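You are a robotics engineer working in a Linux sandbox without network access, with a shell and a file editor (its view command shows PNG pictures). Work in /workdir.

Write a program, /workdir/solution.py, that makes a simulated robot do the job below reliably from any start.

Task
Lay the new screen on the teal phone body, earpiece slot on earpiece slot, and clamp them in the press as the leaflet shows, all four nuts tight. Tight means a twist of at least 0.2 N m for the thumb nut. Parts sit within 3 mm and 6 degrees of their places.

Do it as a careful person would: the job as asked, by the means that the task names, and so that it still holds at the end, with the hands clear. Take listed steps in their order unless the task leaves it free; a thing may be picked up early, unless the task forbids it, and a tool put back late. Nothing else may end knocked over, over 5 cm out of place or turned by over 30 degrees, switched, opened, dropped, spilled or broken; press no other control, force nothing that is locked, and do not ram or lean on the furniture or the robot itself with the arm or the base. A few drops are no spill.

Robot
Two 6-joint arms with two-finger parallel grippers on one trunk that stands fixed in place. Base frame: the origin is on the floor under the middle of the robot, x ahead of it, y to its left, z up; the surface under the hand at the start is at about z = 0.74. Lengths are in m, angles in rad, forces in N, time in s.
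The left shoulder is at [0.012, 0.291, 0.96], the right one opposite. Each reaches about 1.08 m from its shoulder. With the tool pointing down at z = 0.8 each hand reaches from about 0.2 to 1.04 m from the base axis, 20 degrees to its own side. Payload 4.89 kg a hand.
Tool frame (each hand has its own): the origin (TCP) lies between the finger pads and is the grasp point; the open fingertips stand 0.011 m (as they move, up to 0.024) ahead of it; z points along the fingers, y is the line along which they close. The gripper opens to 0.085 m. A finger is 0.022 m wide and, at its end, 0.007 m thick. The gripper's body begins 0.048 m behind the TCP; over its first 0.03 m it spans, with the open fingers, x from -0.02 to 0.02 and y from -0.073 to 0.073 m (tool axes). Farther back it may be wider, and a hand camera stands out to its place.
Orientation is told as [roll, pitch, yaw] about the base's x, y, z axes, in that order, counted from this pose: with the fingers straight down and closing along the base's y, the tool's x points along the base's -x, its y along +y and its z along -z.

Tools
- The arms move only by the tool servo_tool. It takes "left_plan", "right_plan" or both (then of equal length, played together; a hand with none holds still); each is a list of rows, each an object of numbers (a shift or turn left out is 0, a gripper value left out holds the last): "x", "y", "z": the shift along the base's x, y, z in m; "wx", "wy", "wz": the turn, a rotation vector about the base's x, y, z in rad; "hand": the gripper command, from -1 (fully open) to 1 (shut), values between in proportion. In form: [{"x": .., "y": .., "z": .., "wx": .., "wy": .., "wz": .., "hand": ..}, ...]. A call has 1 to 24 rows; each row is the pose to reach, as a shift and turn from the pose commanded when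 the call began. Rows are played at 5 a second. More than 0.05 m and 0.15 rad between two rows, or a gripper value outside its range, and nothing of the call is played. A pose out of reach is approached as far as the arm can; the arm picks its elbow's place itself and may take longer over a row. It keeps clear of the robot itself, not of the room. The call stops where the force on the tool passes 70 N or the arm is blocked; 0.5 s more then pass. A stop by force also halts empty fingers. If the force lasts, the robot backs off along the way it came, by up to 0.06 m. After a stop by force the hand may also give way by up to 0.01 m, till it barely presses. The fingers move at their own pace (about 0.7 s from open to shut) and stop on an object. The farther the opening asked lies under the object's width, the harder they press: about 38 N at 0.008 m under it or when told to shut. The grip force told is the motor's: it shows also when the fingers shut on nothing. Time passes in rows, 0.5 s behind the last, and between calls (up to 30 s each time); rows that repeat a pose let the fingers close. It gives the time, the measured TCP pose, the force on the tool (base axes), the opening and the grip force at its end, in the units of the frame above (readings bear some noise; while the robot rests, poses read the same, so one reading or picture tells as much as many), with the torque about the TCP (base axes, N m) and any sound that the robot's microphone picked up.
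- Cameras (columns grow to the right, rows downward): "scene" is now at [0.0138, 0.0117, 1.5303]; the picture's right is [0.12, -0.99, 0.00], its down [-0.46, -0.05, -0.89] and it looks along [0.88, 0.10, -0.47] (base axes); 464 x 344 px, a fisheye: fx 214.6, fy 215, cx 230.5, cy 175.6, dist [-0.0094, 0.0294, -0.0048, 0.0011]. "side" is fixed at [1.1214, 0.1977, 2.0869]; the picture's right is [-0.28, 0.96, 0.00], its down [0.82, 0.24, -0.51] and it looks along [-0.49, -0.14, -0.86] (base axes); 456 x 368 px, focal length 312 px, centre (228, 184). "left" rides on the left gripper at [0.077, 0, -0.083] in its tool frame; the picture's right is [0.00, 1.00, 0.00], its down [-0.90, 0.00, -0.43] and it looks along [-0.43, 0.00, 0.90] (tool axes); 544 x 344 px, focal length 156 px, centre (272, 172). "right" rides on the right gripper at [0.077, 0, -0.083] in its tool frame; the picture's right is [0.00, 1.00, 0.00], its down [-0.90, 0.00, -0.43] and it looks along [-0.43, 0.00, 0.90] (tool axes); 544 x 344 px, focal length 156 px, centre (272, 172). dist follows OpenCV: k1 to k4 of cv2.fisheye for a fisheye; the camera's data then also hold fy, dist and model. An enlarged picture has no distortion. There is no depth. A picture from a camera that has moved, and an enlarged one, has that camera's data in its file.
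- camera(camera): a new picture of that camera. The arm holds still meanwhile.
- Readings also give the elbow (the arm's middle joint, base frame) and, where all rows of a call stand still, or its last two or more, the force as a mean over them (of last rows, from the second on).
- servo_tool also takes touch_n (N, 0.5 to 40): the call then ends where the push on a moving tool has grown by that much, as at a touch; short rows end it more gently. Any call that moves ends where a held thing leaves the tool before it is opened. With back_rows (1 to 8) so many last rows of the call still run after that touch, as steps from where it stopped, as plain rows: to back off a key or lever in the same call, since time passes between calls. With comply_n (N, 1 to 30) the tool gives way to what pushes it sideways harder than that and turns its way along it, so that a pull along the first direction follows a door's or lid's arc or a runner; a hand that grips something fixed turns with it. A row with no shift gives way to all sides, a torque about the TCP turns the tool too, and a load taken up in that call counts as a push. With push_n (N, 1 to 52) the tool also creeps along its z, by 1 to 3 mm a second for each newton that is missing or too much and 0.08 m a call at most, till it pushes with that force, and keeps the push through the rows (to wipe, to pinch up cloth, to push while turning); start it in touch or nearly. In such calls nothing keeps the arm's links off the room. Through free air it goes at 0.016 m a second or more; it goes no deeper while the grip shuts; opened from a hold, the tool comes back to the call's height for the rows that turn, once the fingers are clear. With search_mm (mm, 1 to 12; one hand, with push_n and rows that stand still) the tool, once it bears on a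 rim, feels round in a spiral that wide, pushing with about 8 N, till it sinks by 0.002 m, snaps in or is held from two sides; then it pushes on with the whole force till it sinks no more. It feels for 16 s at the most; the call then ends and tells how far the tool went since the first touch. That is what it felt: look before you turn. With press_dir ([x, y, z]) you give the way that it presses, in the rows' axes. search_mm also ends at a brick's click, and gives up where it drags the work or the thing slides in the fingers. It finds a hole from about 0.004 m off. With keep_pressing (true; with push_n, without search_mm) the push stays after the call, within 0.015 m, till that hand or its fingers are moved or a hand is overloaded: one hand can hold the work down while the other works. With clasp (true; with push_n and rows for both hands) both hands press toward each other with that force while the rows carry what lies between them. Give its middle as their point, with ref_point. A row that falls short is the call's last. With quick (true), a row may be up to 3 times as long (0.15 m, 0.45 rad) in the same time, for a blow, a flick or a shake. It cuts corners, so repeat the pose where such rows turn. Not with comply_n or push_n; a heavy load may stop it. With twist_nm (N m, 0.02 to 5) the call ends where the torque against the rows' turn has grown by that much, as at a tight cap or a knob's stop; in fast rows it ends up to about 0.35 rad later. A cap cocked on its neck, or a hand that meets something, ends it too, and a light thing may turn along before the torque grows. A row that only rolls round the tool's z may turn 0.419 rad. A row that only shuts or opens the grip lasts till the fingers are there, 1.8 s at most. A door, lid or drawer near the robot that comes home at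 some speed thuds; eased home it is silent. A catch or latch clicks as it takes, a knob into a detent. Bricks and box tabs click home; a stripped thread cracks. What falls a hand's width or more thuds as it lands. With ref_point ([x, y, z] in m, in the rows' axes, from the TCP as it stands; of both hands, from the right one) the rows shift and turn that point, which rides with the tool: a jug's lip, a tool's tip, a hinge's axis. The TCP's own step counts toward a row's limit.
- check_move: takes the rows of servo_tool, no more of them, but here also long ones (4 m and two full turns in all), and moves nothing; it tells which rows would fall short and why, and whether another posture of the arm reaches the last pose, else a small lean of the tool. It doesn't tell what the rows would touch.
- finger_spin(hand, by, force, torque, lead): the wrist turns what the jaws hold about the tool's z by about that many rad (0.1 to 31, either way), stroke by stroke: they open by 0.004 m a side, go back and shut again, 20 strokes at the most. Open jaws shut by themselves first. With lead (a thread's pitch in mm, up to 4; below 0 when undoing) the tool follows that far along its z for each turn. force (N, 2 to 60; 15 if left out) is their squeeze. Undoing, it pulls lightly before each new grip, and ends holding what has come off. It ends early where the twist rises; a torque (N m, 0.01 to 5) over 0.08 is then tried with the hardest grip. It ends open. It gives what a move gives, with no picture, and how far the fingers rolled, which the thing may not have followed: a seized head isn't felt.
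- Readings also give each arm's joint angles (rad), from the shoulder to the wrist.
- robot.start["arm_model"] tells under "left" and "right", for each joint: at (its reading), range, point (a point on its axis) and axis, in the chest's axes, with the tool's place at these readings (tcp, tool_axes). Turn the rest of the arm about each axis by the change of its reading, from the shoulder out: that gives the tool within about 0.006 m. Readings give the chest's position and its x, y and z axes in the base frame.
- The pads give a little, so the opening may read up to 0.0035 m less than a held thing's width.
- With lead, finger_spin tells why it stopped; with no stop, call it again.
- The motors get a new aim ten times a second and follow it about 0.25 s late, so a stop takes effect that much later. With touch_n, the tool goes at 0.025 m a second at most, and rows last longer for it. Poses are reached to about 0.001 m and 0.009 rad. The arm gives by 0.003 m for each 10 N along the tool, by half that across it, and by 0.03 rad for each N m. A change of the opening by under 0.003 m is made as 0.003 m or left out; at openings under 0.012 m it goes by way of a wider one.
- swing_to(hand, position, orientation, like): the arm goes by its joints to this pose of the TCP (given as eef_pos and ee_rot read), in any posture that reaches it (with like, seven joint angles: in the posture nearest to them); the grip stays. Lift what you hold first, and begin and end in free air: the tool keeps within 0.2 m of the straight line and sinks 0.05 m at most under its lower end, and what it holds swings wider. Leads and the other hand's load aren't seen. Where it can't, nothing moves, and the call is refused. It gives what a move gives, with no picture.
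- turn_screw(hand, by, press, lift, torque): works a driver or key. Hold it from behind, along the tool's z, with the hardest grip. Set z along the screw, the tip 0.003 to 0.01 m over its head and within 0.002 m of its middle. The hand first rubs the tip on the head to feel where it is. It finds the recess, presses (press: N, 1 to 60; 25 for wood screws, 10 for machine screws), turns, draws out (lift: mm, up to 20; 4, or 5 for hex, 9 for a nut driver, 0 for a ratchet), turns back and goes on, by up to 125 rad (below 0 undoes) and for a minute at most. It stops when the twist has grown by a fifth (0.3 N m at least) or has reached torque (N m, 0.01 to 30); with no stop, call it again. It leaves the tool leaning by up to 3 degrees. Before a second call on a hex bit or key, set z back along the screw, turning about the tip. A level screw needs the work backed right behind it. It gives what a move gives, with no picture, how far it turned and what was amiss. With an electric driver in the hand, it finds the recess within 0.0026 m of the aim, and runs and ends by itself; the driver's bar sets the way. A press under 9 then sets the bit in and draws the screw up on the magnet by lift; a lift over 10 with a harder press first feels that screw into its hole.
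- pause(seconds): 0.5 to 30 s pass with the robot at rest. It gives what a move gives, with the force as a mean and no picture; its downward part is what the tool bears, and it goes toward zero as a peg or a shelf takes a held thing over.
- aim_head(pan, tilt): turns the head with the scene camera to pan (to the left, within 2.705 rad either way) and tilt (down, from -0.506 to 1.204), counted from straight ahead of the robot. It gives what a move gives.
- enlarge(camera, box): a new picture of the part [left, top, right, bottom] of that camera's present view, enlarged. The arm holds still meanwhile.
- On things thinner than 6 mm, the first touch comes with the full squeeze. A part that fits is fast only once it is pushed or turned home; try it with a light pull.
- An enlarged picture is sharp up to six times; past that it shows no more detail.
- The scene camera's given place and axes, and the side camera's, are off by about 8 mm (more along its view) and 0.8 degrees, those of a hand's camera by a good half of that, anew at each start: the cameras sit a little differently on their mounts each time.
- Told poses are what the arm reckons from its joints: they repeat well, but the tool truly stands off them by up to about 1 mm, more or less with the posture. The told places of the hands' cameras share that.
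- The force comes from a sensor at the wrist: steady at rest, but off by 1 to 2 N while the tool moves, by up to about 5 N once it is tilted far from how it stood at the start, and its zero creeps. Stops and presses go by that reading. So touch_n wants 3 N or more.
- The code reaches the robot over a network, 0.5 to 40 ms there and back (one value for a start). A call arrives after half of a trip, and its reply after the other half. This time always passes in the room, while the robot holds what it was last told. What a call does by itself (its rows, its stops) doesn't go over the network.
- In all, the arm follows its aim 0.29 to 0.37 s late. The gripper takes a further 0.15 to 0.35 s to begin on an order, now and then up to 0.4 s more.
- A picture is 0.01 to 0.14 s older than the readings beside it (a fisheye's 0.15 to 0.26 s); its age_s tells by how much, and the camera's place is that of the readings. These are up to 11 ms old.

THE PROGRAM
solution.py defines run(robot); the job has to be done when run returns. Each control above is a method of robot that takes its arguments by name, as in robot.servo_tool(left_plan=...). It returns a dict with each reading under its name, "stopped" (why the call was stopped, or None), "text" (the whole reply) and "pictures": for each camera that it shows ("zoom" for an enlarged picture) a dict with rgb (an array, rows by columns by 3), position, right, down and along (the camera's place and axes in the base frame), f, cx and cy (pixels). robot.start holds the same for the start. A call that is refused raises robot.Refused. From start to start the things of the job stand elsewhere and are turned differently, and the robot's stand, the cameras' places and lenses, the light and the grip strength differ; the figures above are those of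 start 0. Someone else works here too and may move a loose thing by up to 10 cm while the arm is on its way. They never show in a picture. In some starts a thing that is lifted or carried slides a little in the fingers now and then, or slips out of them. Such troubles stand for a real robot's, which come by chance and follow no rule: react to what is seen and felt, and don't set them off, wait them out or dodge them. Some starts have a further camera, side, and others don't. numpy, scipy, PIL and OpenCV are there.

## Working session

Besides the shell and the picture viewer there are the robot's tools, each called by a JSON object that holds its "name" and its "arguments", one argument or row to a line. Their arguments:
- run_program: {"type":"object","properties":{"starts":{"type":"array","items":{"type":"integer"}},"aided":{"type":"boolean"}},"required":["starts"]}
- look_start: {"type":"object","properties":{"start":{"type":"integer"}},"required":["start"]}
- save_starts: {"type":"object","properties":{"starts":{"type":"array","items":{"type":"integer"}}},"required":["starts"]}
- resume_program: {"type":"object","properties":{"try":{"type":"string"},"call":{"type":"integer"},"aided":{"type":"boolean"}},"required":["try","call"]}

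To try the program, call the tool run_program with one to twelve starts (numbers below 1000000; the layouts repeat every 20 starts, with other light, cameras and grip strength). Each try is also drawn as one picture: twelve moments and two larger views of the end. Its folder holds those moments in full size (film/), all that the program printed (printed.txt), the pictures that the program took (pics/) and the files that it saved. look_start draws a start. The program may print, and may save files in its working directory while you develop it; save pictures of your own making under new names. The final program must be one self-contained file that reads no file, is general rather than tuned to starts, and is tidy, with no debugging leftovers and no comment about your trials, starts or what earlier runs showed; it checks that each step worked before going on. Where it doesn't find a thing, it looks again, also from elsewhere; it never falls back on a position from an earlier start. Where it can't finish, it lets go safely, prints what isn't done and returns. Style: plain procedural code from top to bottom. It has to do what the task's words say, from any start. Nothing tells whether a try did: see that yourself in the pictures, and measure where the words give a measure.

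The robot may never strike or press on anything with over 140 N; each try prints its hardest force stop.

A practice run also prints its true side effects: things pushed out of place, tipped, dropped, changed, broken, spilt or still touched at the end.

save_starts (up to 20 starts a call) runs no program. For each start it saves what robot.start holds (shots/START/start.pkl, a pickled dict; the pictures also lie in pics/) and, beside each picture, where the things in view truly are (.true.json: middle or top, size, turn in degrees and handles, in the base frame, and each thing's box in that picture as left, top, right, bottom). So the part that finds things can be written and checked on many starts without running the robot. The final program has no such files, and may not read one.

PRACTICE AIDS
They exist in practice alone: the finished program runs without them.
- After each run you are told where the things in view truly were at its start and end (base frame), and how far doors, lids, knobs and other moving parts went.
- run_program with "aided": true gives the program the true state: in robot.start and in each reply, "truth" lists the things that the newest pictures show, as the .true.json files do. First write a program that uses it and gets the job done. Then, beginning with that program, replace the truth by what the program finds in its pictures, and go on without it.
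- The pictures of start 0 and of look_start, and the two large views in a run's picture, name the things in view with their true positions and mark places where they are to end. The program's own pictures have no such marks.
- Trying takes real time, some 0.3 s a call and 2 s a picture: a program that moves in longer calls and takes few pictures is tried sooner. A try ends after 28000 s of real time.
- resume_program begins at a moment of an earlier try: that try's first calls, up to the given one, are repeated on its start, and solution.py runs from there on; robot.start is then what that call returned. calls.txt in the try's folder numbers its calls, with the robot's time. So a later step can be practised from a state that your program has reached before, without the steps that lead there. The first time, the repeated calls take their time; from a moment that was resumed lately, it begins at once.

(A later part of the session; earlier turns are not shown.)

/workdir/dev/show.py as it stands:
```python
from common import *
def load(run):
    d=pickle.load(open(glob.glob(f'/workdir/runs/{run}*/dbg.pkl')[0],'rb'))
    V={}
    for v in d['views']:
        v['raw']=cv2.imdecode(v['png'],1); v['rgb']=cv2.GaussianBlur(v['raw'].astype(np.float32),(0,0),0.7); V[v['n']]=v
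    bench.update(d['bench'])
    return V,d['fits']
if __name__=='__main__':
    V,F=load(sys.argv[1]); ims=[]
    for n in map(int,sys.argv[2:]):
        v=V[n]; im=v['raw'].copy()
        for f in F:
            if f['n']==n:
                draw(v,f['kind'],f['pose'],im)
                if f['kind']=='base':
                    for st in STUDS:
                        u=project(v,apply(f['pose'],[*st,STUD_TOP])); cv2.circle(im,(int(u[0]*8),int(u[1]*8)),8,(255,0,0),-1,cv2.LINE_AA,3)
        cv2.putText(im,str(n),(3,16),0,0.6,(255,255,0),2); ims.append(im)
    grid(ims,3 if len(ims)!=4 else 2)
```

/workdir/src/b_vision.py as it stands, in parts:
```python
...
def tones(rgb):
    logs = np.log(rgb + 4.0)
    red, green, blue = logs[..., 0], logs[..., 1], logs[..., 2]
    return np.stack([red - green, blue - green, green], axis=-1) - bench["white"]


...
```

View /workdir/start0/pics/000_scene.png

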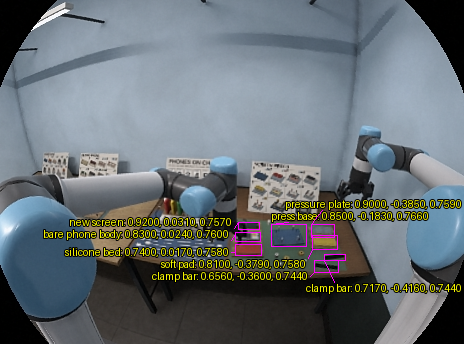

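```bash
cd /workdir && sed -n 76,140p runs/013_start26/all.txt | cut -c1-200; grep -n "" runs/013_start26/log.txt | sed -n 25,140p | cut -c1-200; cd dev; python3 show.py 013 41 47 121 123 124 129
```

```text
113 servo_tool {'right_plan': 20} [0.6975, -0.3535, 0.8357] [0.004, 0.0, -0.983] [0.4, 0.2, 0.0] 0.0707 0.1 None
114 servo_tool {'right_plan': 2} [0.7046, -0.3707, 0.8346] [0.002, 0.001, -1.22] [0.7, 0.3, 0.0] 0.0707 0.1 None
116 servo_tool {'right_plan': 1} [0.705, -0.3696, 0.8355] [0.002, 0.0, -1.255] [0.7, -0.2, 0.3] 0.0707 0.2 None
117 servo_tool {'right_plan': 17, 'touch_n': 4.0} [0.7048, -0.3707, 0.7746] [0.002, 0.0, -1.255] [0.6, 0.0, 0.7] 0.0707 0.0 None
118 servo_tool {'right_plan': 1} [0.7049, -0.3707, 0.7747] [0.0, 0.0, -1.255] [0.4, -0.9, 2.6] 0.0589 20.5 None
120 servo_tool {'right_plan': 4} [0.7047, -0.371, 0.8402] [-0.003, -0.002, -1.255] [0.4, -0.5, -0.8] 0.0589 20.2 None
121 servo_tool {'right_plan': 20} [0.6332, -0.1977, 0.8213] [0.0, 0.0, 1.206] [0.2, 0.0, -0.8] 0.0589 20.5 None
122 servo_tool {'right_plan': 2} [0.6259, -0.1809, 0.8194] [0.0, -0.002, 1.454] [1.0, 0.0, -1.4] 0.0589 20.6 None
125 servo_tool {'right_plan': 1} [0.6266, -0.1764, 0.8154] [-0.002, -0.007, 1.445] [0.5, 0.1, -1.0] 0.0589 20.9 None
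126 servo_tool {'right_plan': 10, 'touch_n': 4.0} [0.6262, -0.1764, 0.7927] [-0.002, -0.015, 1.454] [0.9, -1.2, 2.6] 0.0589 20.7 None
127 servo_tool {'right_plan': 1} [0.6263, -0.176, 0.7908] [0.002, -0.007, 1.454] [0.4, 0.3, 0.0] 0.0704 0.0 None
128 servo_tool {'right_plan': 3} [0.6261, -0.176, 0.841] [0.002, -0.007, 1.452] [0.5, 0.1, -0.3] 0.0704 0.0 None
130 servo_tool {'right_plan': 10} [0.5306, -0.1574, 0.835] [0.0, -0.005, 0.258] [0.6, -0.5, 0.0] 0.024 0.1 None
132 servo_tool {'right_plan': 1} [0.5301, -0.158, 0.8348] [0.0, 0.009, 0.26] [0.4, -0.6, 0.2] 0.024 0.0 None
133 servo_tool {'right_plan': 16, 'touch_n': 4.0} [0.5311, -0.1585, 0.7761] [0.0, -0.004, 0.26] [0.4, -0.1, 0.4] 0.024 0.0 None
134 servo_tool {'right_plan': 1} [0.5311, -0.1585, 0.7761] [0.0, -0.004, 0.269] [0.1, -0.3, 0.3] 0.0147 12.3 None
136 servo_tool {'right_plan': 4} [0.5304, -0.1585, 0.8408] [0.0, -0.002, 0.269] [0.8, -0.3, 0.0] 0.0147 12.3 None
137 servo_tool {'right_plan': 4} [0.6661, -0.2265, 0.8364] [0.005, -0.005, 0.145] [0.4, -0.4, -0.9] 0.0147 12.0 None
140 servo_tool {'right_plan': 1} [0.6665, -0.2255, 0.8336] [-0.007, -0.007, 0.155] [0.1, -0.1, -0.3] 0.0147 12.4 None
141 servo_tool {'right_plan': 1} [0.6662, -0.2261, 0.8325] [0.006, -0.005, 0.146] [0.5, 0.1, -0.5] 0.0147 12.6 None
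142 servo_tool {'right_plan': 1} [0.6659, -0.2261, 0.8338] [-0.002, 0.0, 0.147] [0.6, -0.6, -0.3] 0.0147 12.6 None
143 servo_tool {'right_plan': 11, 'touch_n': 4.0} [0.6665, -0.2263, 0.8021] [-0.007, -0.005, 0.155] [0.8, -0.3, 0.3] 0.0147 12.3 None
144 servo_tool {'right_plan': 1} [0.6665, -0.2263, 0.8021] [0.0, -0.012, 0.154] [0.6, -0.4, 0.5] 0.0243 0.0 None
145 servo_tool {'right_plan': 2} [0.6664, -0.2264, 0.8405] [-0.002, -0.005, 0.154] [0.7, 0.1, -0.4] 0.0243 0.0 None
147 servo_tool {'right_plan': 3} [0.6668, -0.2261, 0.8351] [-0.004, -0.002, -0.117] [0.5, -0.5, -0.1] 0.0243 0.2 None
149 servo_tool {'right_plan': 7} [0.6784, -0.2269, 0.8356] [0.007, 0.7, 0.0] [-0.1, -1.7, 0.3] 0.0243 0.1 None
150 servo_tool {'right_plan': 13, 'touch_n': 4.0} [0.6792, -0.2266, 0.7954] [-0.009, 0.698, -0.012] [0.0, -1.1, 1.2] 0.0243 0.0 None
151 servo_tool {'right_plan': 1} [0.6792, -0.2265, 0.7955] [-0.009, 0.698, -0.002] [0.0, -1.4, 1.2] 0.0147 21.6 None
153 servo_tool {'right_plan': 3} [0.679, -0.2264, 0.8402] [-0.009, 0.698, -0.002] [0.4, -1.7, 0.4] 0.0147 20.7 None
154 servo_tool {'right_plan': 7} [0.5289, 0.0218, 0.8381] [-0.002, 0.698, 0.518] [1.0, -0.6, 0.2] 0.0147 21.4 None
155 servo_tool {'right_plan': 17, 'touch_n': 4.0} [0.5285, 0.0201, 0.7974] [-0.005, 0.698, 0.525] [0.7, -0.6, 2.1] 0.0147 20.5 stopped in row 13 (right hand): the force on the tool changed by as much 
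156 servo_tool {'right_plan': 1} [0.5285, 0.0201, 0.7974] [-0.005, 0.698, 0.525] [0.4, -0.4, 1.3] 0.024 0.0 None
157 servo_tool {'right_plan': 3} [0.5287, 0.0201, 0.84] [-0.005, 0.698, 0.525] [0.8, -0.5, 0.1] 0.024 0.0 None
158 servo_tool {'right_plan': 8} [0.5265, -0.2229, 0.8358] [-0.002, 0.0, 0.26] [-0.7, -0.6, -0.7] 0.024 0.1 None
160 servo_tool {'right_plan': 1} [0.5266, -0.2229, 0.8347] [-0.004, 0.002, 0.26] [0.0, -0.5, -0.1] 0.024 0.3 None
161 servo_tool {'right_plan': 16, 'touch_n': 4.0} [0.527, -0.2232, 0.7766] [0.002, -0.003, 0.26] [0.3, -0.3, 0.3] 0.024 0.0 None
162 servo_tool {'right_plan': 1} [0.527, -0.2232, 0.7766] [0.002, -0.003, 0.26] [0.4, -0.4, 0.0] 0.0157 14.2 None
164 servo_tool {'right_plan': 4} [0.5269, -0.2236, 0.8398] [0.002, -0.001, 0.26] [-0.2, -0.8, -0.7] 0.0157 14.1 None
165 servo_tool {'right_plan': 4} [0.6649, -0.2261, 0.8372] [0.004, -0.002, 0.15] [-0.1, -1.0, -0.3] 0.0157 13.9 None
168 servo_tool {'right_plan': 1} [0.665, -0.2261, 0.8344] [-0.002, -0.007, 0.134] [0.5, -0.3, 0.2] 0.0157 14.0 None
169 servo_tool {'right_plan': 1} [0.6652, -0.2262, 0.8334] [0.005, 0.0, 0.143] [0.5, -0.4, 0.3] 0.0157 14.2 None
170 servo_tool {'right_plan': 11, 'touch_n': 4.0} [0.6651, -0.2261, 0.803] [0.0, -0.007, 0.143] [0.2, -0.3, 0.2] 0.0157 13.6 None
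171 servo_tool {'right_plan': 1} [0.6651, -0.2261, 0.8031] [0.0, -0.007, 0.143] [0.4, -0.5, 0.4] 0.0237 0.0 None
172 servo_tool {'right_plan': 2} [0.6652, -0.2261, 0.8396] [0.0, -0.007, 0.143] [-0.2, -0.5, -0.4] 0.024 0.0 None
174 servo_tool {'right_plan': 3} [0.6656, -0.2263, 0.8355] [-0.005, 0.003, -0.119] [0.7, -0.4, -0.1] 0.0237 0.0 None
176 servo_tool {'right_plan': 7} [0.6787, -0.2268, 0.8347] [0.004, 0.698, 0.001] [0.0, -1.6, 0.0] 0.0237 0.1 None
177 servo_tool {'right_plan': 13, 'touch_n': 4.0} [0.68, -0.2265, 0.7959] [0.003, 0.696, 0.001] [-0.2, -1.7, 1.1] 0.0237 0.1 None
178 servo_tool {'right_plan': 1} [0.6807, -0.2265, 0.7971] [0.004, 0.694, 0.002] [1.9, -2.6, 3.1] 0.0115 9.9 None
179 servo_tool {'right_plan': 1} [0.6798, -0.2259, 0.796] [-0.005, 0.7, -0.005] [0.2, -1.5, 0.6] 0.0237 0.1 None
180 servo_tool {'right_plan': 3} [0.6797, -0.226, 0.8404] [-0.006, 0.698, -0.005] [0.2, -1.4, 0.4] 0.0237 0.0 None
181 servo_tool {'right_plan': 1} [0.6792, -0.2269, 0.835] [0.005, 0.695, 0.002] [0.1, -1.5, 0.8] 0.0237 0.0 None
183 servo_tool {'right_plan': 6} [0.6653, -0.2268, 0.8349] [0.0, 0.001, -0.002] [0.8, -0.8, 0.0] 0.0237 0.1 None
184 servo_tool {'right_plan': 13, 'touch_n': 4.0} [0.6663, -0.2265, 0.7949] [0.0, 0.001, -0.002] [0.7, -0.5, -0.2] 0.0237 0.0 stopped in row 13 (right hand): the force on the tool changed by as much a
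185 servo_tool {'right_plan': 1} [0.666, -0.2265, 0.7952] [0.002, -0.002, 0.009] [3.8, 0.6, 0.5] 0.0237 0.1 None
186 servo_tool {'right_plan': 1} [0.666, -0.227, 0.7952] [0.0, -0.007, 0.0] [8.9, 0.7, 2.7] 0.0237 0.1 None
187 servo_tool {'right_plan': 1} [0.6662, -0.2271, 0.7951] [-0.002, -0.009, 0.0] [11.3, 0.5, 2.8] 0.0237 0.1 None
188 servo_tool {'right_plan': 1} [0.6658, -0.2273, 0.7951] [-0.004, -0.002, 0.0] [9.8, -0.3, 3.0] 0.016 16.5 None
190 servo_tool {'right_plan': 1} [0.666, -0.2272, 0.795] [-0.004, -0.004, 0.0] [0.7, -0.6, 0.5] 0.024 0.1 None
191 servo_tool {'right_plan': 3} [0.6624, -0.2271, 0.8379] [-0.005, 0.01, -0.009] [0.5, -1.0, 0.2] 0.0243 0.1 None
192 servo_tool {'right_plan': 1} [0.6651, -0.2263, 0.8348] [0.0, -0.002, 0.002] [0.5, -0.7, -0.4] 0.0243 0.1 None
194 servo_tool {'right_plan': 7} [0.4856, -0.3814, 1.0206] [0.007, -0.005, 0.002] [0.8, -0.4, 0.4] 0.0851 0.0 None
196 servo_tool {'right_plan': 4} [0.6473, -0.3809, 1.0206] [-0.004, 0.007, 0.003] [0.3, -0.4, -0.4] 0.0851 0.1 None
198 servo_tool {'right_plan': 8} [0.6452, -0.0314, 1.0194] [-0.002, 0.002, 0.002] [0.6, -0.4, -0.2] 0.0851 0.0 None
200 servo_tool {'right_plan': 4} [0.4864, -0.0325, 1.0208] [0.0, -0.003, 0.002] [0.4, -0.7, 0.1] 0.0851 0.0 None
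202 servo_tool {'right_plan': 8} [0.476, -0.2938, 0.835] [0.005, 0.0, -0.007] [-0.1, 0.0, 0.0] 0.024 0.1 None
25:[41 t63] fit base q 0.95 d [-0.2   0.16  0.  ] [0. 0. 0.] vs truth [ -0.7  -0.1 -18.8] tilt 0 | w 0.0589 g 20.9
26:[41 t63] follow_base True | w 0.0589 g 20.9
27:[44 t67] put bed 0.0145 | w 0.0589 g 20.2
28:[47 t69] fit bed q 1.00 d [-0.31 -0.02 -0.34] [0.  0.4 0. ] vs truth [-0.3 -0.3 -0.8] tilt 0 | w 0.0589 g 21.1
29:[47 t69] fit bed q 0.76 d [-0.   -0.07 -0.07] [ 0. -0. -0.] vs truth [-0.7 -4.  -0.5] tilt 0 | w 0.0589 g 21.1
30:[47 t69] fit bed q 0.74 d [ 0.   -0.06 -0.06] [ 0. -0. -0.] vs truth [ 0.2  4.  -0.6] tilt 0 | w 0.0589 g 21.1
31:[47 t69] slide bed 1.0 0.5548 [-0.3143 -0.0237 -0.3396] | w 0.0589 g 21.1
32:[48 t69] fit base q 0.94 d [0.3  0.08 0.  ] [0. 0. 0.] vs truth [ -0.7  -0.4 -18.8] tilt 0 | w 0.0589 g 21.1
33:[48 t69] follow_base True | w 0.0589 g 21.1
34:[52 t74] put bed 0.0148 | w 0.0589 g 20.6
35:[55 t76] fit bed q 1.03 d [-0.23 -0.04 -0.26] [0.  0.4 0. ] vs truth [-0.1 -0.1 -0. ] tilt 1 | w 0.0589 g 21.1
36:[55 t76] fit bed q 0.77 d [ 0.02 -0.04 -0.03] [ 0.  -0.1 -0. ] vs truth [-0.6 -3.9  0.2] tilt 1 | w 0.0589 g 21.1
37:[55 t76] fit bed q 0.73 d [ 0.01 -0.03 -0.05] [-0.  -0.1  0. ] vs truth [0.3 4.1 0.2] tilt 1 | w 0.0589 g 21.1
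38:[55 t76] slide bed 1.0278 0.4206 [-0.2279 -0.0397 -0.2635] | w 0.0589 g 21.1
39:[56 t76] fit base q 0.92 d [-0.15 -0.13  0.  ] [0.  0.  0.1] vs truth [ -0.8  -0.2 -18.8] tilt 0 | w 0.0589 g 21.1
40:[56 t76] follow_base True | w 0.0589 g 21.1
41:[58 t80] put bed 0.0012 | w 0.0589 g 20.6
42:[61 t83] fit bed q 0.99 d [ 0.45 -0.25 -0.15] [ 0.   0.  -0.1] vs truth [-0.1  0.3  0. ] tilt 0 | w 0.0707 g 0.0
43:[61 t83] is_seated bed True | w 0.0707 g 0.0
44:[63 t84] fit body q 1.00 d [ 1.18 -0.08  0.18] [0.  0.  0.1] vs truth [ 0.  -0.5 -0.1] tilt 0 | w 0.0707 g 0.1
45:[63 t84] fit body q 1.00 d [-0.08 -0.01  0.  ] [ 0.  0. -0.] vs truth [ 0.  -0.4 -0.3] tilt 0 | w 0.0707 g 0.1
46:[64 t85] plan body [ 0.  0. 90.] [ 0.6262 -0.1812  0.7582] | w 0.0707 g 0.1
47:[66 t91] gripped body | w 0.0589 g 20.3
48:[67 t91] fit body q 1.00 d [-0.56 -0.06  0.  ] [ 0.  0. -0.] vs truth [-0.1  0.2 -0.3] tilt 0 | w 0.0589 g 20.3
49:[67 t91] fit body q 1.00 d [0.03 0.01 0.08] [ 0. -0. -0.] vs truth [-0.   0.2 -0.2] tilt 0 | w 0.0589 g 20.3
50:[68 t93] lifted body | w 0.0589 g 20.9
51:[70 t94] fit body q 1.00 d [-0.    0.01 -0.  ] [-0.   0.1 -0. ] vs truth [ 0.2 -0.5 -0.2] tilt 0 | w 0.0589 g 21.0
52:[70 t94] fit body q 0.80 d [-1.29 -0.01 -0.1 ] [-0.  -0.2  0. ] vs truth [ 0.8  4.7 -0.3] tilt 0 | w 0.0589 g 21.0
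53:[70 t94] fit body q 0.82 d [ 1.25 -0.   -0.08] [-0.  -0.1  0. ] vs truth [-0.4 -5.7 -0.4] tilt 0 | w 0.0589 g 21.0
54:[70 t94] slide body 1.0 0.0291 [-0.0039  0.0071 -0.0036] | w 0.0589 g 21.0
55:[71 t94] fit base q 0.94 d [0.01 0.19 0.  ] [ 0.  0. -0.] vs truth [ -0.6  -0.3 -18.8] tilt 0 | w 0.0589 g 21.0
56:[71 t94] follow_base True | w 0.0589 g 21.0
57:[75 t101] put body -0.0 | w 0.0589 g 20.8
58:[78 t104] fit body q 1.00 d [0.56 0.16 0.12] [ 0.   0.  -0.3] vs truth [-0.5  0.2 -0.2] tilt 0 | w 0.0717 g 0.0
59:[78 t104] is_seated body True | w 0.0717 g 0.0
60:[80 t105] fit screen q 0.94 d [-2.72 -0.21 -0.53] [0.  0.  0.1] vs truth [-0.1  0.4 -0.4] tilt 0 | w 0.0685 g 0.1
61:[80 t105] fit screen q 0.92 d [ 0.1  -0.02  0.  ] [0. 0. 0.] vs truth [-0.1  0.3  0.2] tilt 0 | w 0.0685 g 0.1
62:[81 t106] plan screen [ 0.  0. 90.] [ 0.6264 -0.1813  0.7652] | w 0.0685 g 0.0
63:[83 t112] gripped screen | w 0.056 g 20.1
64:[84 t112] fit screen q 0.99 d [-0.39  0.24  0.  ] [0. 0. 0.] vs truth [0.1 0.7 0.2] tilt 0 | w 0.056 g 20.1
65:[84 t112] fit screen q 0.98 d [ 0.03  0.01 -0.29] [ 0.  -0.4 -0. ] vs truth [ 0.1  0.7 -0.1] tilt 0 | w 0.056 g 20.1
66:[85 t114] lifted screen | w 0.056 g 20.4
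67:[87 t116] fit screen q 0.99 d [ 0.07 -0.02 -0.08] [-0.   0.1 -0. ] vs truth [ 0.6  0.6 -0.7] tilt 0 | w 0.056 g 19.8
68:[87 t116] fit screen q 0.68 d [-1.62 -0.02 -0.01] [0.  0.2 0. ] vs truth [ 1.2  6.2 -0.7] tilt 0 | w 0.056 g 19.8
69:[87 t116] fit screen q 0.76 d [-0.16 -0.02 -0.01] [-0.   0.2 -0. ] vs truth [ 0.1 -3.2 -0.6] tilt 0 | w 0.056 g 19.8
70:[87 t116] slide screen 0.9897 0.1083 [ 0.0669 -0.0161 -0.0786] | w 0.056 g 19.8
71:[88 t116] fit base q 0.94 d [-0.05  0.05  0.  ] [0. 0. 0.] vs truth [ -0.5  -0.2 -18.8] tilt 0 | w 0.056 g 19.8
72:[88 t116] follow_base True | w 0.056 g 19.8
73:[90 t119] put screen -0.0001 | w 0.056 g 19.7
74:[93 t122] fit screen q 0.82 d [ 0.15  0.24 -0.11] [ 0.   0.  -0.3] vs truth [-0.3 -0.4  1.1] tilt 0 | w 0.0675 g 0.0
75:[93 t122] is_seated screen True | w 0.0675 g 0.0
76:[96 t128] fit pad q 1.00 d [-0.52  0.2   0.22] [ 0.   0.  -1.8] vs truth [-0.9  0.2  0.4] tilt 0 | w 0.0707 g 0.1
77:[96 t128] fit pad q 1.00 d [-0.07 -0.01  0.  ] [ 0.  0. -0.] vs truth [-0.9  0.1  0.2] tilt 0 | w 0.0707 g 0.1
78:[97 t129] plan pad [  0.   0. -72.] [ 0.6265 -0.1812  0.7672] | w 0.0707 g 0.2
79:[99 t135] gripped pad | w 0.0589 g 20.4
80:[100 t135] fit pad q 0.96 d [-0.08  0.51  0.  ] [ 0.  0. -0.] vs truth [-0.3 -0.1  0.2] tilt 1 | w 0.0589 g 20.4
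81:[100 t135] fit pad q 0.97 d [0.06 0.01 0.16] [-0.  -0.2  0. ] vs truth [-0.4 -0.1  0.3] tilt 1 | w 0.0589 g 20.4
82:[101 t136] lifted pad | w 0.0589 g 20.2
83:[104 t142] fit pad q 1.00 d [ 0.3  -0.08 -0.24] [-0.  -0.2  0.1] vs truth [-0.1 -0.1 -0.1] tilt 1 | w 0.0589 g 20.7
84:[104 t142] fit pad q 0.71 d [ 0.03 -0.09 -0.32] [-0.  -0.2  0.2] vs truth [ 0.3  4.1 -0.2] tilt 1 | w 0.0589 g 20.7
85:[104 t142] fit pad q 0.73 d [ 0.02 -0.05 -0.32] [-0.  -0.3  0.1] vs truth [-0.6 -3.8 -0.2] tilt 1 | w 0.0589 g 20.7
86:[104 t142] slide pad 1.0 0.4605 [ 0.2985 -0.0785 -0.2429] | w 0.0589 g 20.7
87:[105 t142] fit base q 0.93 d [ 0.01 -0.31  0.  ] [ 0.   0.  -0.1] vs truth [ -0.9  -0.2 -18.8] tilt 0 | w 0.0589 g 20.7
88:[105 t142] follow_base True | w 0.0589 g 20.7
89:[109 t148] put pad -0.0006 | w 0.0589 g 20.7
90:[112 t150] fit pad q 0.99 d [ 0.15  0.22 -0.89] [ 0.   0.  -0.1] vs truth [0.3 0.6 0.3] tilt 0 | w 0.071 g 0.0
91:[112 t150] is_seated pad True | w 0.071 g 0.0
92:[115 t156] fit plate q 1.00 d [1.05 0.86 0.56] [ 0.   0.  -1.8] vs truth [-0.1  0.4  0.7] tilt 0 | w 0.0707 g 0.1
93:[115 t156] fit plate q 1.00 d [-0.11 -0.02  0.  ] [0. 0. 0.] vs truth [-0.   0.3  0.2] tilt 0 | w 0.0707 g 0.1
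94:[116 t157] plan plate [  0.   0. -72.] [ 0.6261 -0.1812  0.7712] | w 0.0707 g 0.2
95:[118 t163] gripped plate | w 0.0589 g 20.5
96:[119 t163] fit plate q 0.88 d [0.46 0.43 0.  ] [0.  0.  0.1] vs truth [-0.6  0.6  0.2] tilt 0 | w 0.0589 g 20.5
97:[119 t163] fit plate q 0.88 d [-0.06  0.08  0.49] [-0.   0.5 -0.1] vs truth [-0.6  0.6  0.7] tilt 0 | w 0.0589 g 20.5
98:[120 t164] lifted plate | w 0.0589 g 20.2
99:[123 t170] fit plate q 0.88 d [ 0.19 -0.05 -0.03] [-0.  -0.6  0.1] vs truth [ 0.2 -0.5  0.3] tilt 1 | w 0.0589 g 20.6
100:[123 t170] fit plate q 0.72 d [-0.75 -0.07 -0.08] [-0.  -0.6  0.1] vs truth [0.8 4.4 0.3] tilt 1 | w 0.0589 g 20.6
101:[123 t170] fit plate q 0.91 d [ 0.73 -0.05 -0.01] [-0.  -0.5  0. ] vs truth [-0.3 -5.   0.3] tilt 1 | w 0.0589 g 20.6
102:[123 t170] slide plate 0.9114 4.4807 [ 4.7319 -0.0479 -0.0117] | w 0.0589 g 20.6
103:[124 t170] fit base q 0.93 d [0.08 0.05 0.  ] [0. 0. 0.] vs truth [ -0.8  -0.3 -18.8] tilt 0 | w 0.0589 g 20.6
104:[124 t170] follow_base True | w 0.0589 g 20.6
105:[126 t174] put plate 0.0019 | w 0.0589 g 20.7
106:[129 t176] fit plate q 0.66 d [ 1.43 -0.57  2.38] [ 0.   0.  -0.4] vs truth [-0.6 -6.6  0.6] tilt 2 | w 0.0704 g 0.0
107:[129 t176] is_seated plate True | w 0.0704 g 0.0
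108:[131 t179] fit sleeve q 0.87 d [-1.16 -0.47  3.14] [0. 0. 0.] vs truth [-2.1 -0.7  3.8] tilt 0 | w 0.024 g 0.1
109:[131 t179] fit sleeve q 0.88 d [1.68 0.47 0.  ] [0. 0. 0.] vs truth [-0.4 -0.3  0.7] tilt 0 | w 0.024 g 0.1
110:[132 t180] plan sleeve [ 0.  0. 15.] [ 0.6657 -0.2263  0.7542] | w 0.024 g 0.0
111:[134 t185] gripped sleeve | w 0.0147 g 12.3
112:[135 t185] fit sleeve q 0.75 d [-0.22 -0.76  0.  ] [0. 0. 0.] vs truth [-0.4 -1.1 -0.3] tilt 0 | w 0.0147 g 12.3
113:[135 t185] fit sleeve q 0.75 d [-0.14  0.04  0.47] [ 0.  -1.2  0. ] vs truth [-0.8 -1.1  0.1] tilt 0 | w 0.0147 g 12.3
114:[136 t187] lifted sleeve | w 0.0147 g 12.3
115:[138 t188] fit sleeve q 0.77 d [ 0.83  0.04 -1.61] [-0.   2.2 -0. ] vs truth [ 0.4 -0.7 -1.2] tilt 0 | w 0.0147 g 12.0
116:[138 t188] fit sleeve q 0.32 d [-0.6  -0.57 -0.32] [-0.   2.6 -0. ] vs truth [-4.8 -2.   0. ] tilt 0 | w 0.0147 g 12.0
117:[138 t188] fit sleeve q 0.37 d [-8.91 -0.13  7.75] [ 0.   7.6 -0. ] vs truth [-4.3 -1.5  8. ] tilt 0 | w 0.0147 g 12.0
118:[138 t188] slide sleeve 0.7742 0.3443 [ 0.8261  0.0401 -1.6089] | w 0.0147 g 12.0
119:[139 t188] fit base q 0.90 d [0.24 0.08 0.  ] [ 0.   0.  -0.1] vs truth [ -0.8  -0.5 -18.8] tilt 0 | w 0.0147 g 12.0
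120:[139 t188] follow_base True | w 0.0147 g 12.0
121:[143 t194] put sleeve -0.0006 | w 0.0147 g 12.3
122:[146 t196] fit sleeve q 0.70 d [ 0.71 -1.86  3.63] [ 0.  0. -0.] vs truth [-2.3 -1.   4.3] tilt 0 | w 0.0243 g 0.0
123:[146 t196] is_seated sleeve False | w 0.0243 g 0.0
124:[148 t198] fit sleeve q 0.73 d [-0.61  0.17  3.47] [0. 0. 0.] vs truth [-1.9 -0.4  4.1] tilt 0 | w 0.0243 g 0.2
125:[148 t198] fit sleeve q 0.73 d [-0.28  0.03  0.  ] [0. 0. 0.] vs truth [-2.2 -0.4  4.7] tilt 0 | w 0.0243 g 0.2
126:[149 t200] plan sleeve [ 0. 40.  0.] [0.5181 0.0137 0.7562] | w 0.0243 g 0.1
127:[151 t206] gripped sleeve | w 0.0147 g 21.6
128:[152 t206] fit sleeve q 0.88 d [ 2.59 -0.89  0.  ] [0. 0. 0.] vs truth [ 0.4 -0.2  3.7] tilt 1 | w 0.0147 g 21.6
129:[152 t206] fit sleeve q 0.92 d [-2.65 -0.02 -3.51] [0.  6.1 0. ] vs truth [-1.1 -0.3  0.1] tilt 1 | w 0.0147 g 21.6
130:[153 t207] lifted sleeve | w 0.0147 g 20.7
131:[159 t217] fit sleeve q 0.87 d [-0.82 -0.27  3.08] [0. 0. 0.] vs truth [-1.7 -0.5  3.8] tilt 0 | w 0.024 g 0.1
132:[159 t217] fit sleeve q 0.87 d [1.66 0.47 0.  ] [0. 0. 0.] vs truth [-0.1 -0.1  0.7] tilt 0 | w 0.024 g 0.1
133:[160 t218] plan sleeve [ 0.  0. 15.] [ 0.6657 -0.2265  0.7542] | w 0.024 g 0.3
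134:[162 t223] gripped sleeve | w 0.0157 g 14.2
135:[163 t223] fit sleeve q 0.83 d [ 0.55 -0.46  0.  ] [0. 0. 0.] vs truth [ 0.6 -0.4 -0.3] tilt 0 | w 0.0157 g 14.2
136:[163 t223] fit sleeve q 0.75 d [ 0.22  0.02 -0.67] [0.  1.2 0. ] vs truth [ 1.  -0.2 -1. ] tilt 0 | w 0.0157 g 14.2
137:[164 t224] lifted sleeve | w 0.0157 g 14.1
138:[166 t226] fit sleeve q 0.86 d [ 0.02  0.   -0.12] [-0.   0.1  0. ] vs truth [ 0.9 -0.2 -0.5] tilt 0 | w 0.0157 g 13.9
139:[166 t226] fit sleeve q 0.34 d [-0.76 -0.5   0.5 ] [-0.  -0.2  0. ] vs truth [-3.8 -1.4  0.2] tilt 0 | w 0.0157 g 13.9
140:[166 t226] fit sleeve q 0.33 d [-9.92 -0.54  8.2 ] [ 0.   6.8 -0. ] vs truth [-3.4 -1.4  7.8] tilt 0 | w 0.0157 g 13.9Traceback (most recent call last):
  File "/workdir/dev/show.py", line 12, in <module>
    v=V[n]; im=v['raw'].copy()
      ~^^^
KeyError: 121
```

View /workdir/m1.png

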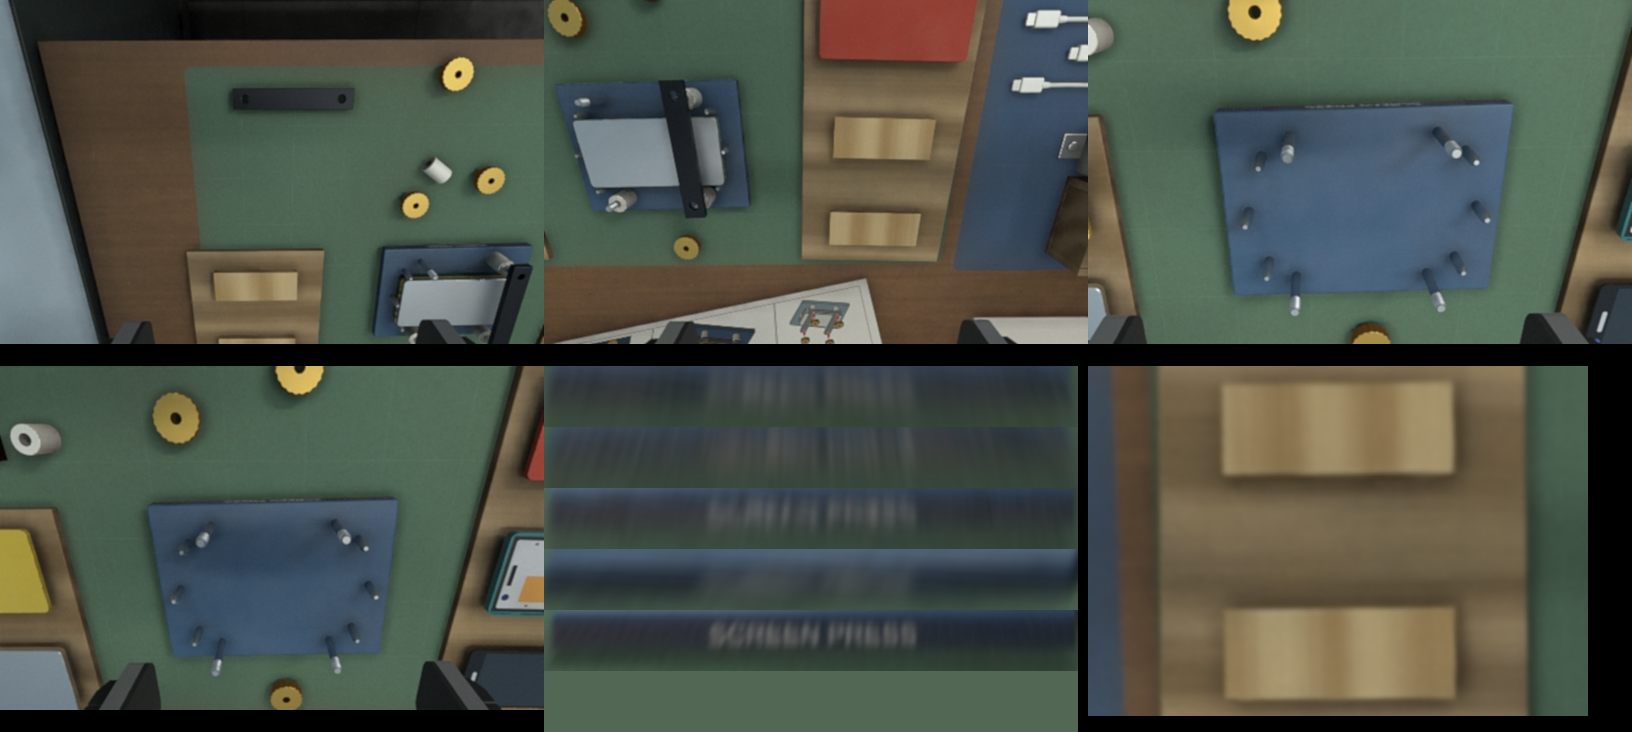

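```bash
cd /workdir/dev; python3 show.py 013 40 41 123 129 138 146
```

```text
(no output)
```

View /workdir/m1.png

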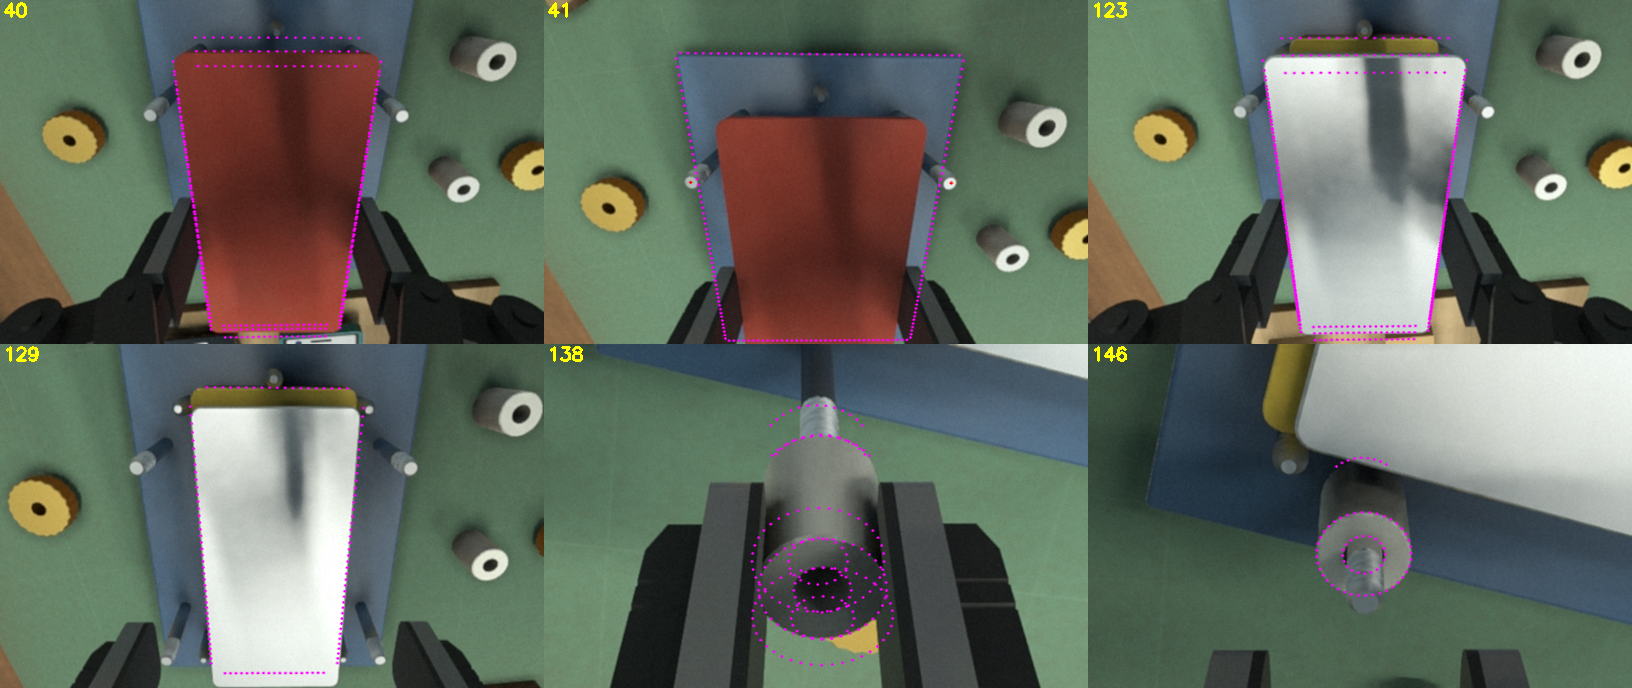

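```bash
cd /workdir/dev; cat t_refit.py; ls ../runs/*/dbg.pkl; python3 - <<'E'
from show import *
V,F=load('013')
v=V[123]
print(v['truth'][0])
for t in v['truth']: print(t['name'],t['centre'],t.get('size'))
for n,pts in ((123,[(275,100),(300,100),(275,200),(230,45),(240,250)]),(138,[(250,240),(300,240),(275,150)]),(146,[(245,205),(300,205)])):
    print(n,[tones(V[n]['rgb'][y,x]).round(2) for x,y in pts])
E
```

```text
from show import *
V,F=load(sys.argv[1]); ims=[]
kinds=sys.argv[2].split(',')
for f in F:
    if f['kind'] in kinds and f['n']>25 and f['q']>0:
        v=V[f['n']]; g=f['guess']; k=f['kind']
        if k=='screen':
            e=earpiece_first(v,f['pose'])
            if e[:2,0]@g[:2,0]<0: g=g@flat_pose(0,0,0,np.pi)
        p,q=fit(v,k,g,f['slack'],f['reach'],f['covers'])
        h=inverse(v['hand'])@p
        print(f['n'],k,f"q {f['q']:.2f}->{q:.2f}",'in hand' if k!='base' else '',((h if k!='base' else p)[:3,3]*1000).round(2),np.degrees(angles_of(h if k!='base' else p)).round(1),'w',v['opening'])
../runs/006_start22/dbg.pkl
../runs/007_start22/dbg.pkl
../runs/009_start22/dbg.pkl
../runs/011_start26/dbg.pkl
../runs/012_start26/dbg.pkl
../runs/013_start26/dbg.pkl
{'name': 'press base', 'centre': [0.627, -0.181, 0.766], 'size': [0.16, 0.116, 0.053], 'yaw': -97.0, 'tilt': 0, 'foot_top_z': [0.74, 0.793]}
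press base [0.627, -0.181, 0.766] [0.16, 0.116, 0.053]
silicone bed [0.626, -0.182, 0.756] [0.124, 0.059, 0.004]
bare phone body [0.627, -0.182, 0.762] [0.124, 0.059, 0.007]
new screen [0.627, -0.181, 0.765] [0.121, 0.056, 0.002]
soft pad [0.626, -0.182, 0.768] [0.124, 0.059, 0.004]
pressure plate [0.626, -0.181, 0.804] [0.124, 0.059, 0.006]
clamp bar [0.465, -0.398, 0.744] [0.018, 0.11, 0.008]
clamp bar [0.525, -0.343, 0.744] [0.018, 0.11, 0.008]
stop sleeve [0.477, -0.295, 0.751] [0.016, 0.016, 0.023]
stop sleeve [0.531, -0.158, 0.751] [0.016, 0.016, 0.023]
stop sleeve [0.767, 0.012, 0.751] [0.016, 0.016, 0.023]
stop sleeve [0.527, -0.223, 0.751] [0.016, 0.016, 0.023]
thumb nut [0.487, -0.159, 0.747] [0.026, 0.026, 0.014]
thumb nut [0.728, -0.205, 0.747] [0.026, 0.026, 0.014]
thumb nut [0.434, -0.093, 0.747] [0.026, 0.026, 0.014]
thumb nut [0.445, 0.051, 0.747] [0.026, 0.026, 0.014]
123 [array([ 0.  , -0.  ,  0.33]), array([-0.11,  0.05, -0.54]), array([-0.03,  0.01,  0.12]), array([ 0.11, -0.8 , -0.38]), array([-0.03,  0.01,  0.28])]
138 [array([-0.03, -0.04, -0.9 ]), array([-0.06, -0.04, -1.37]), array([-0.02, -0.06, -0.01])]
146 [array([-0.04, -0.04, -0.13]), array([-0.  , -0.05, -0.05])]
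```

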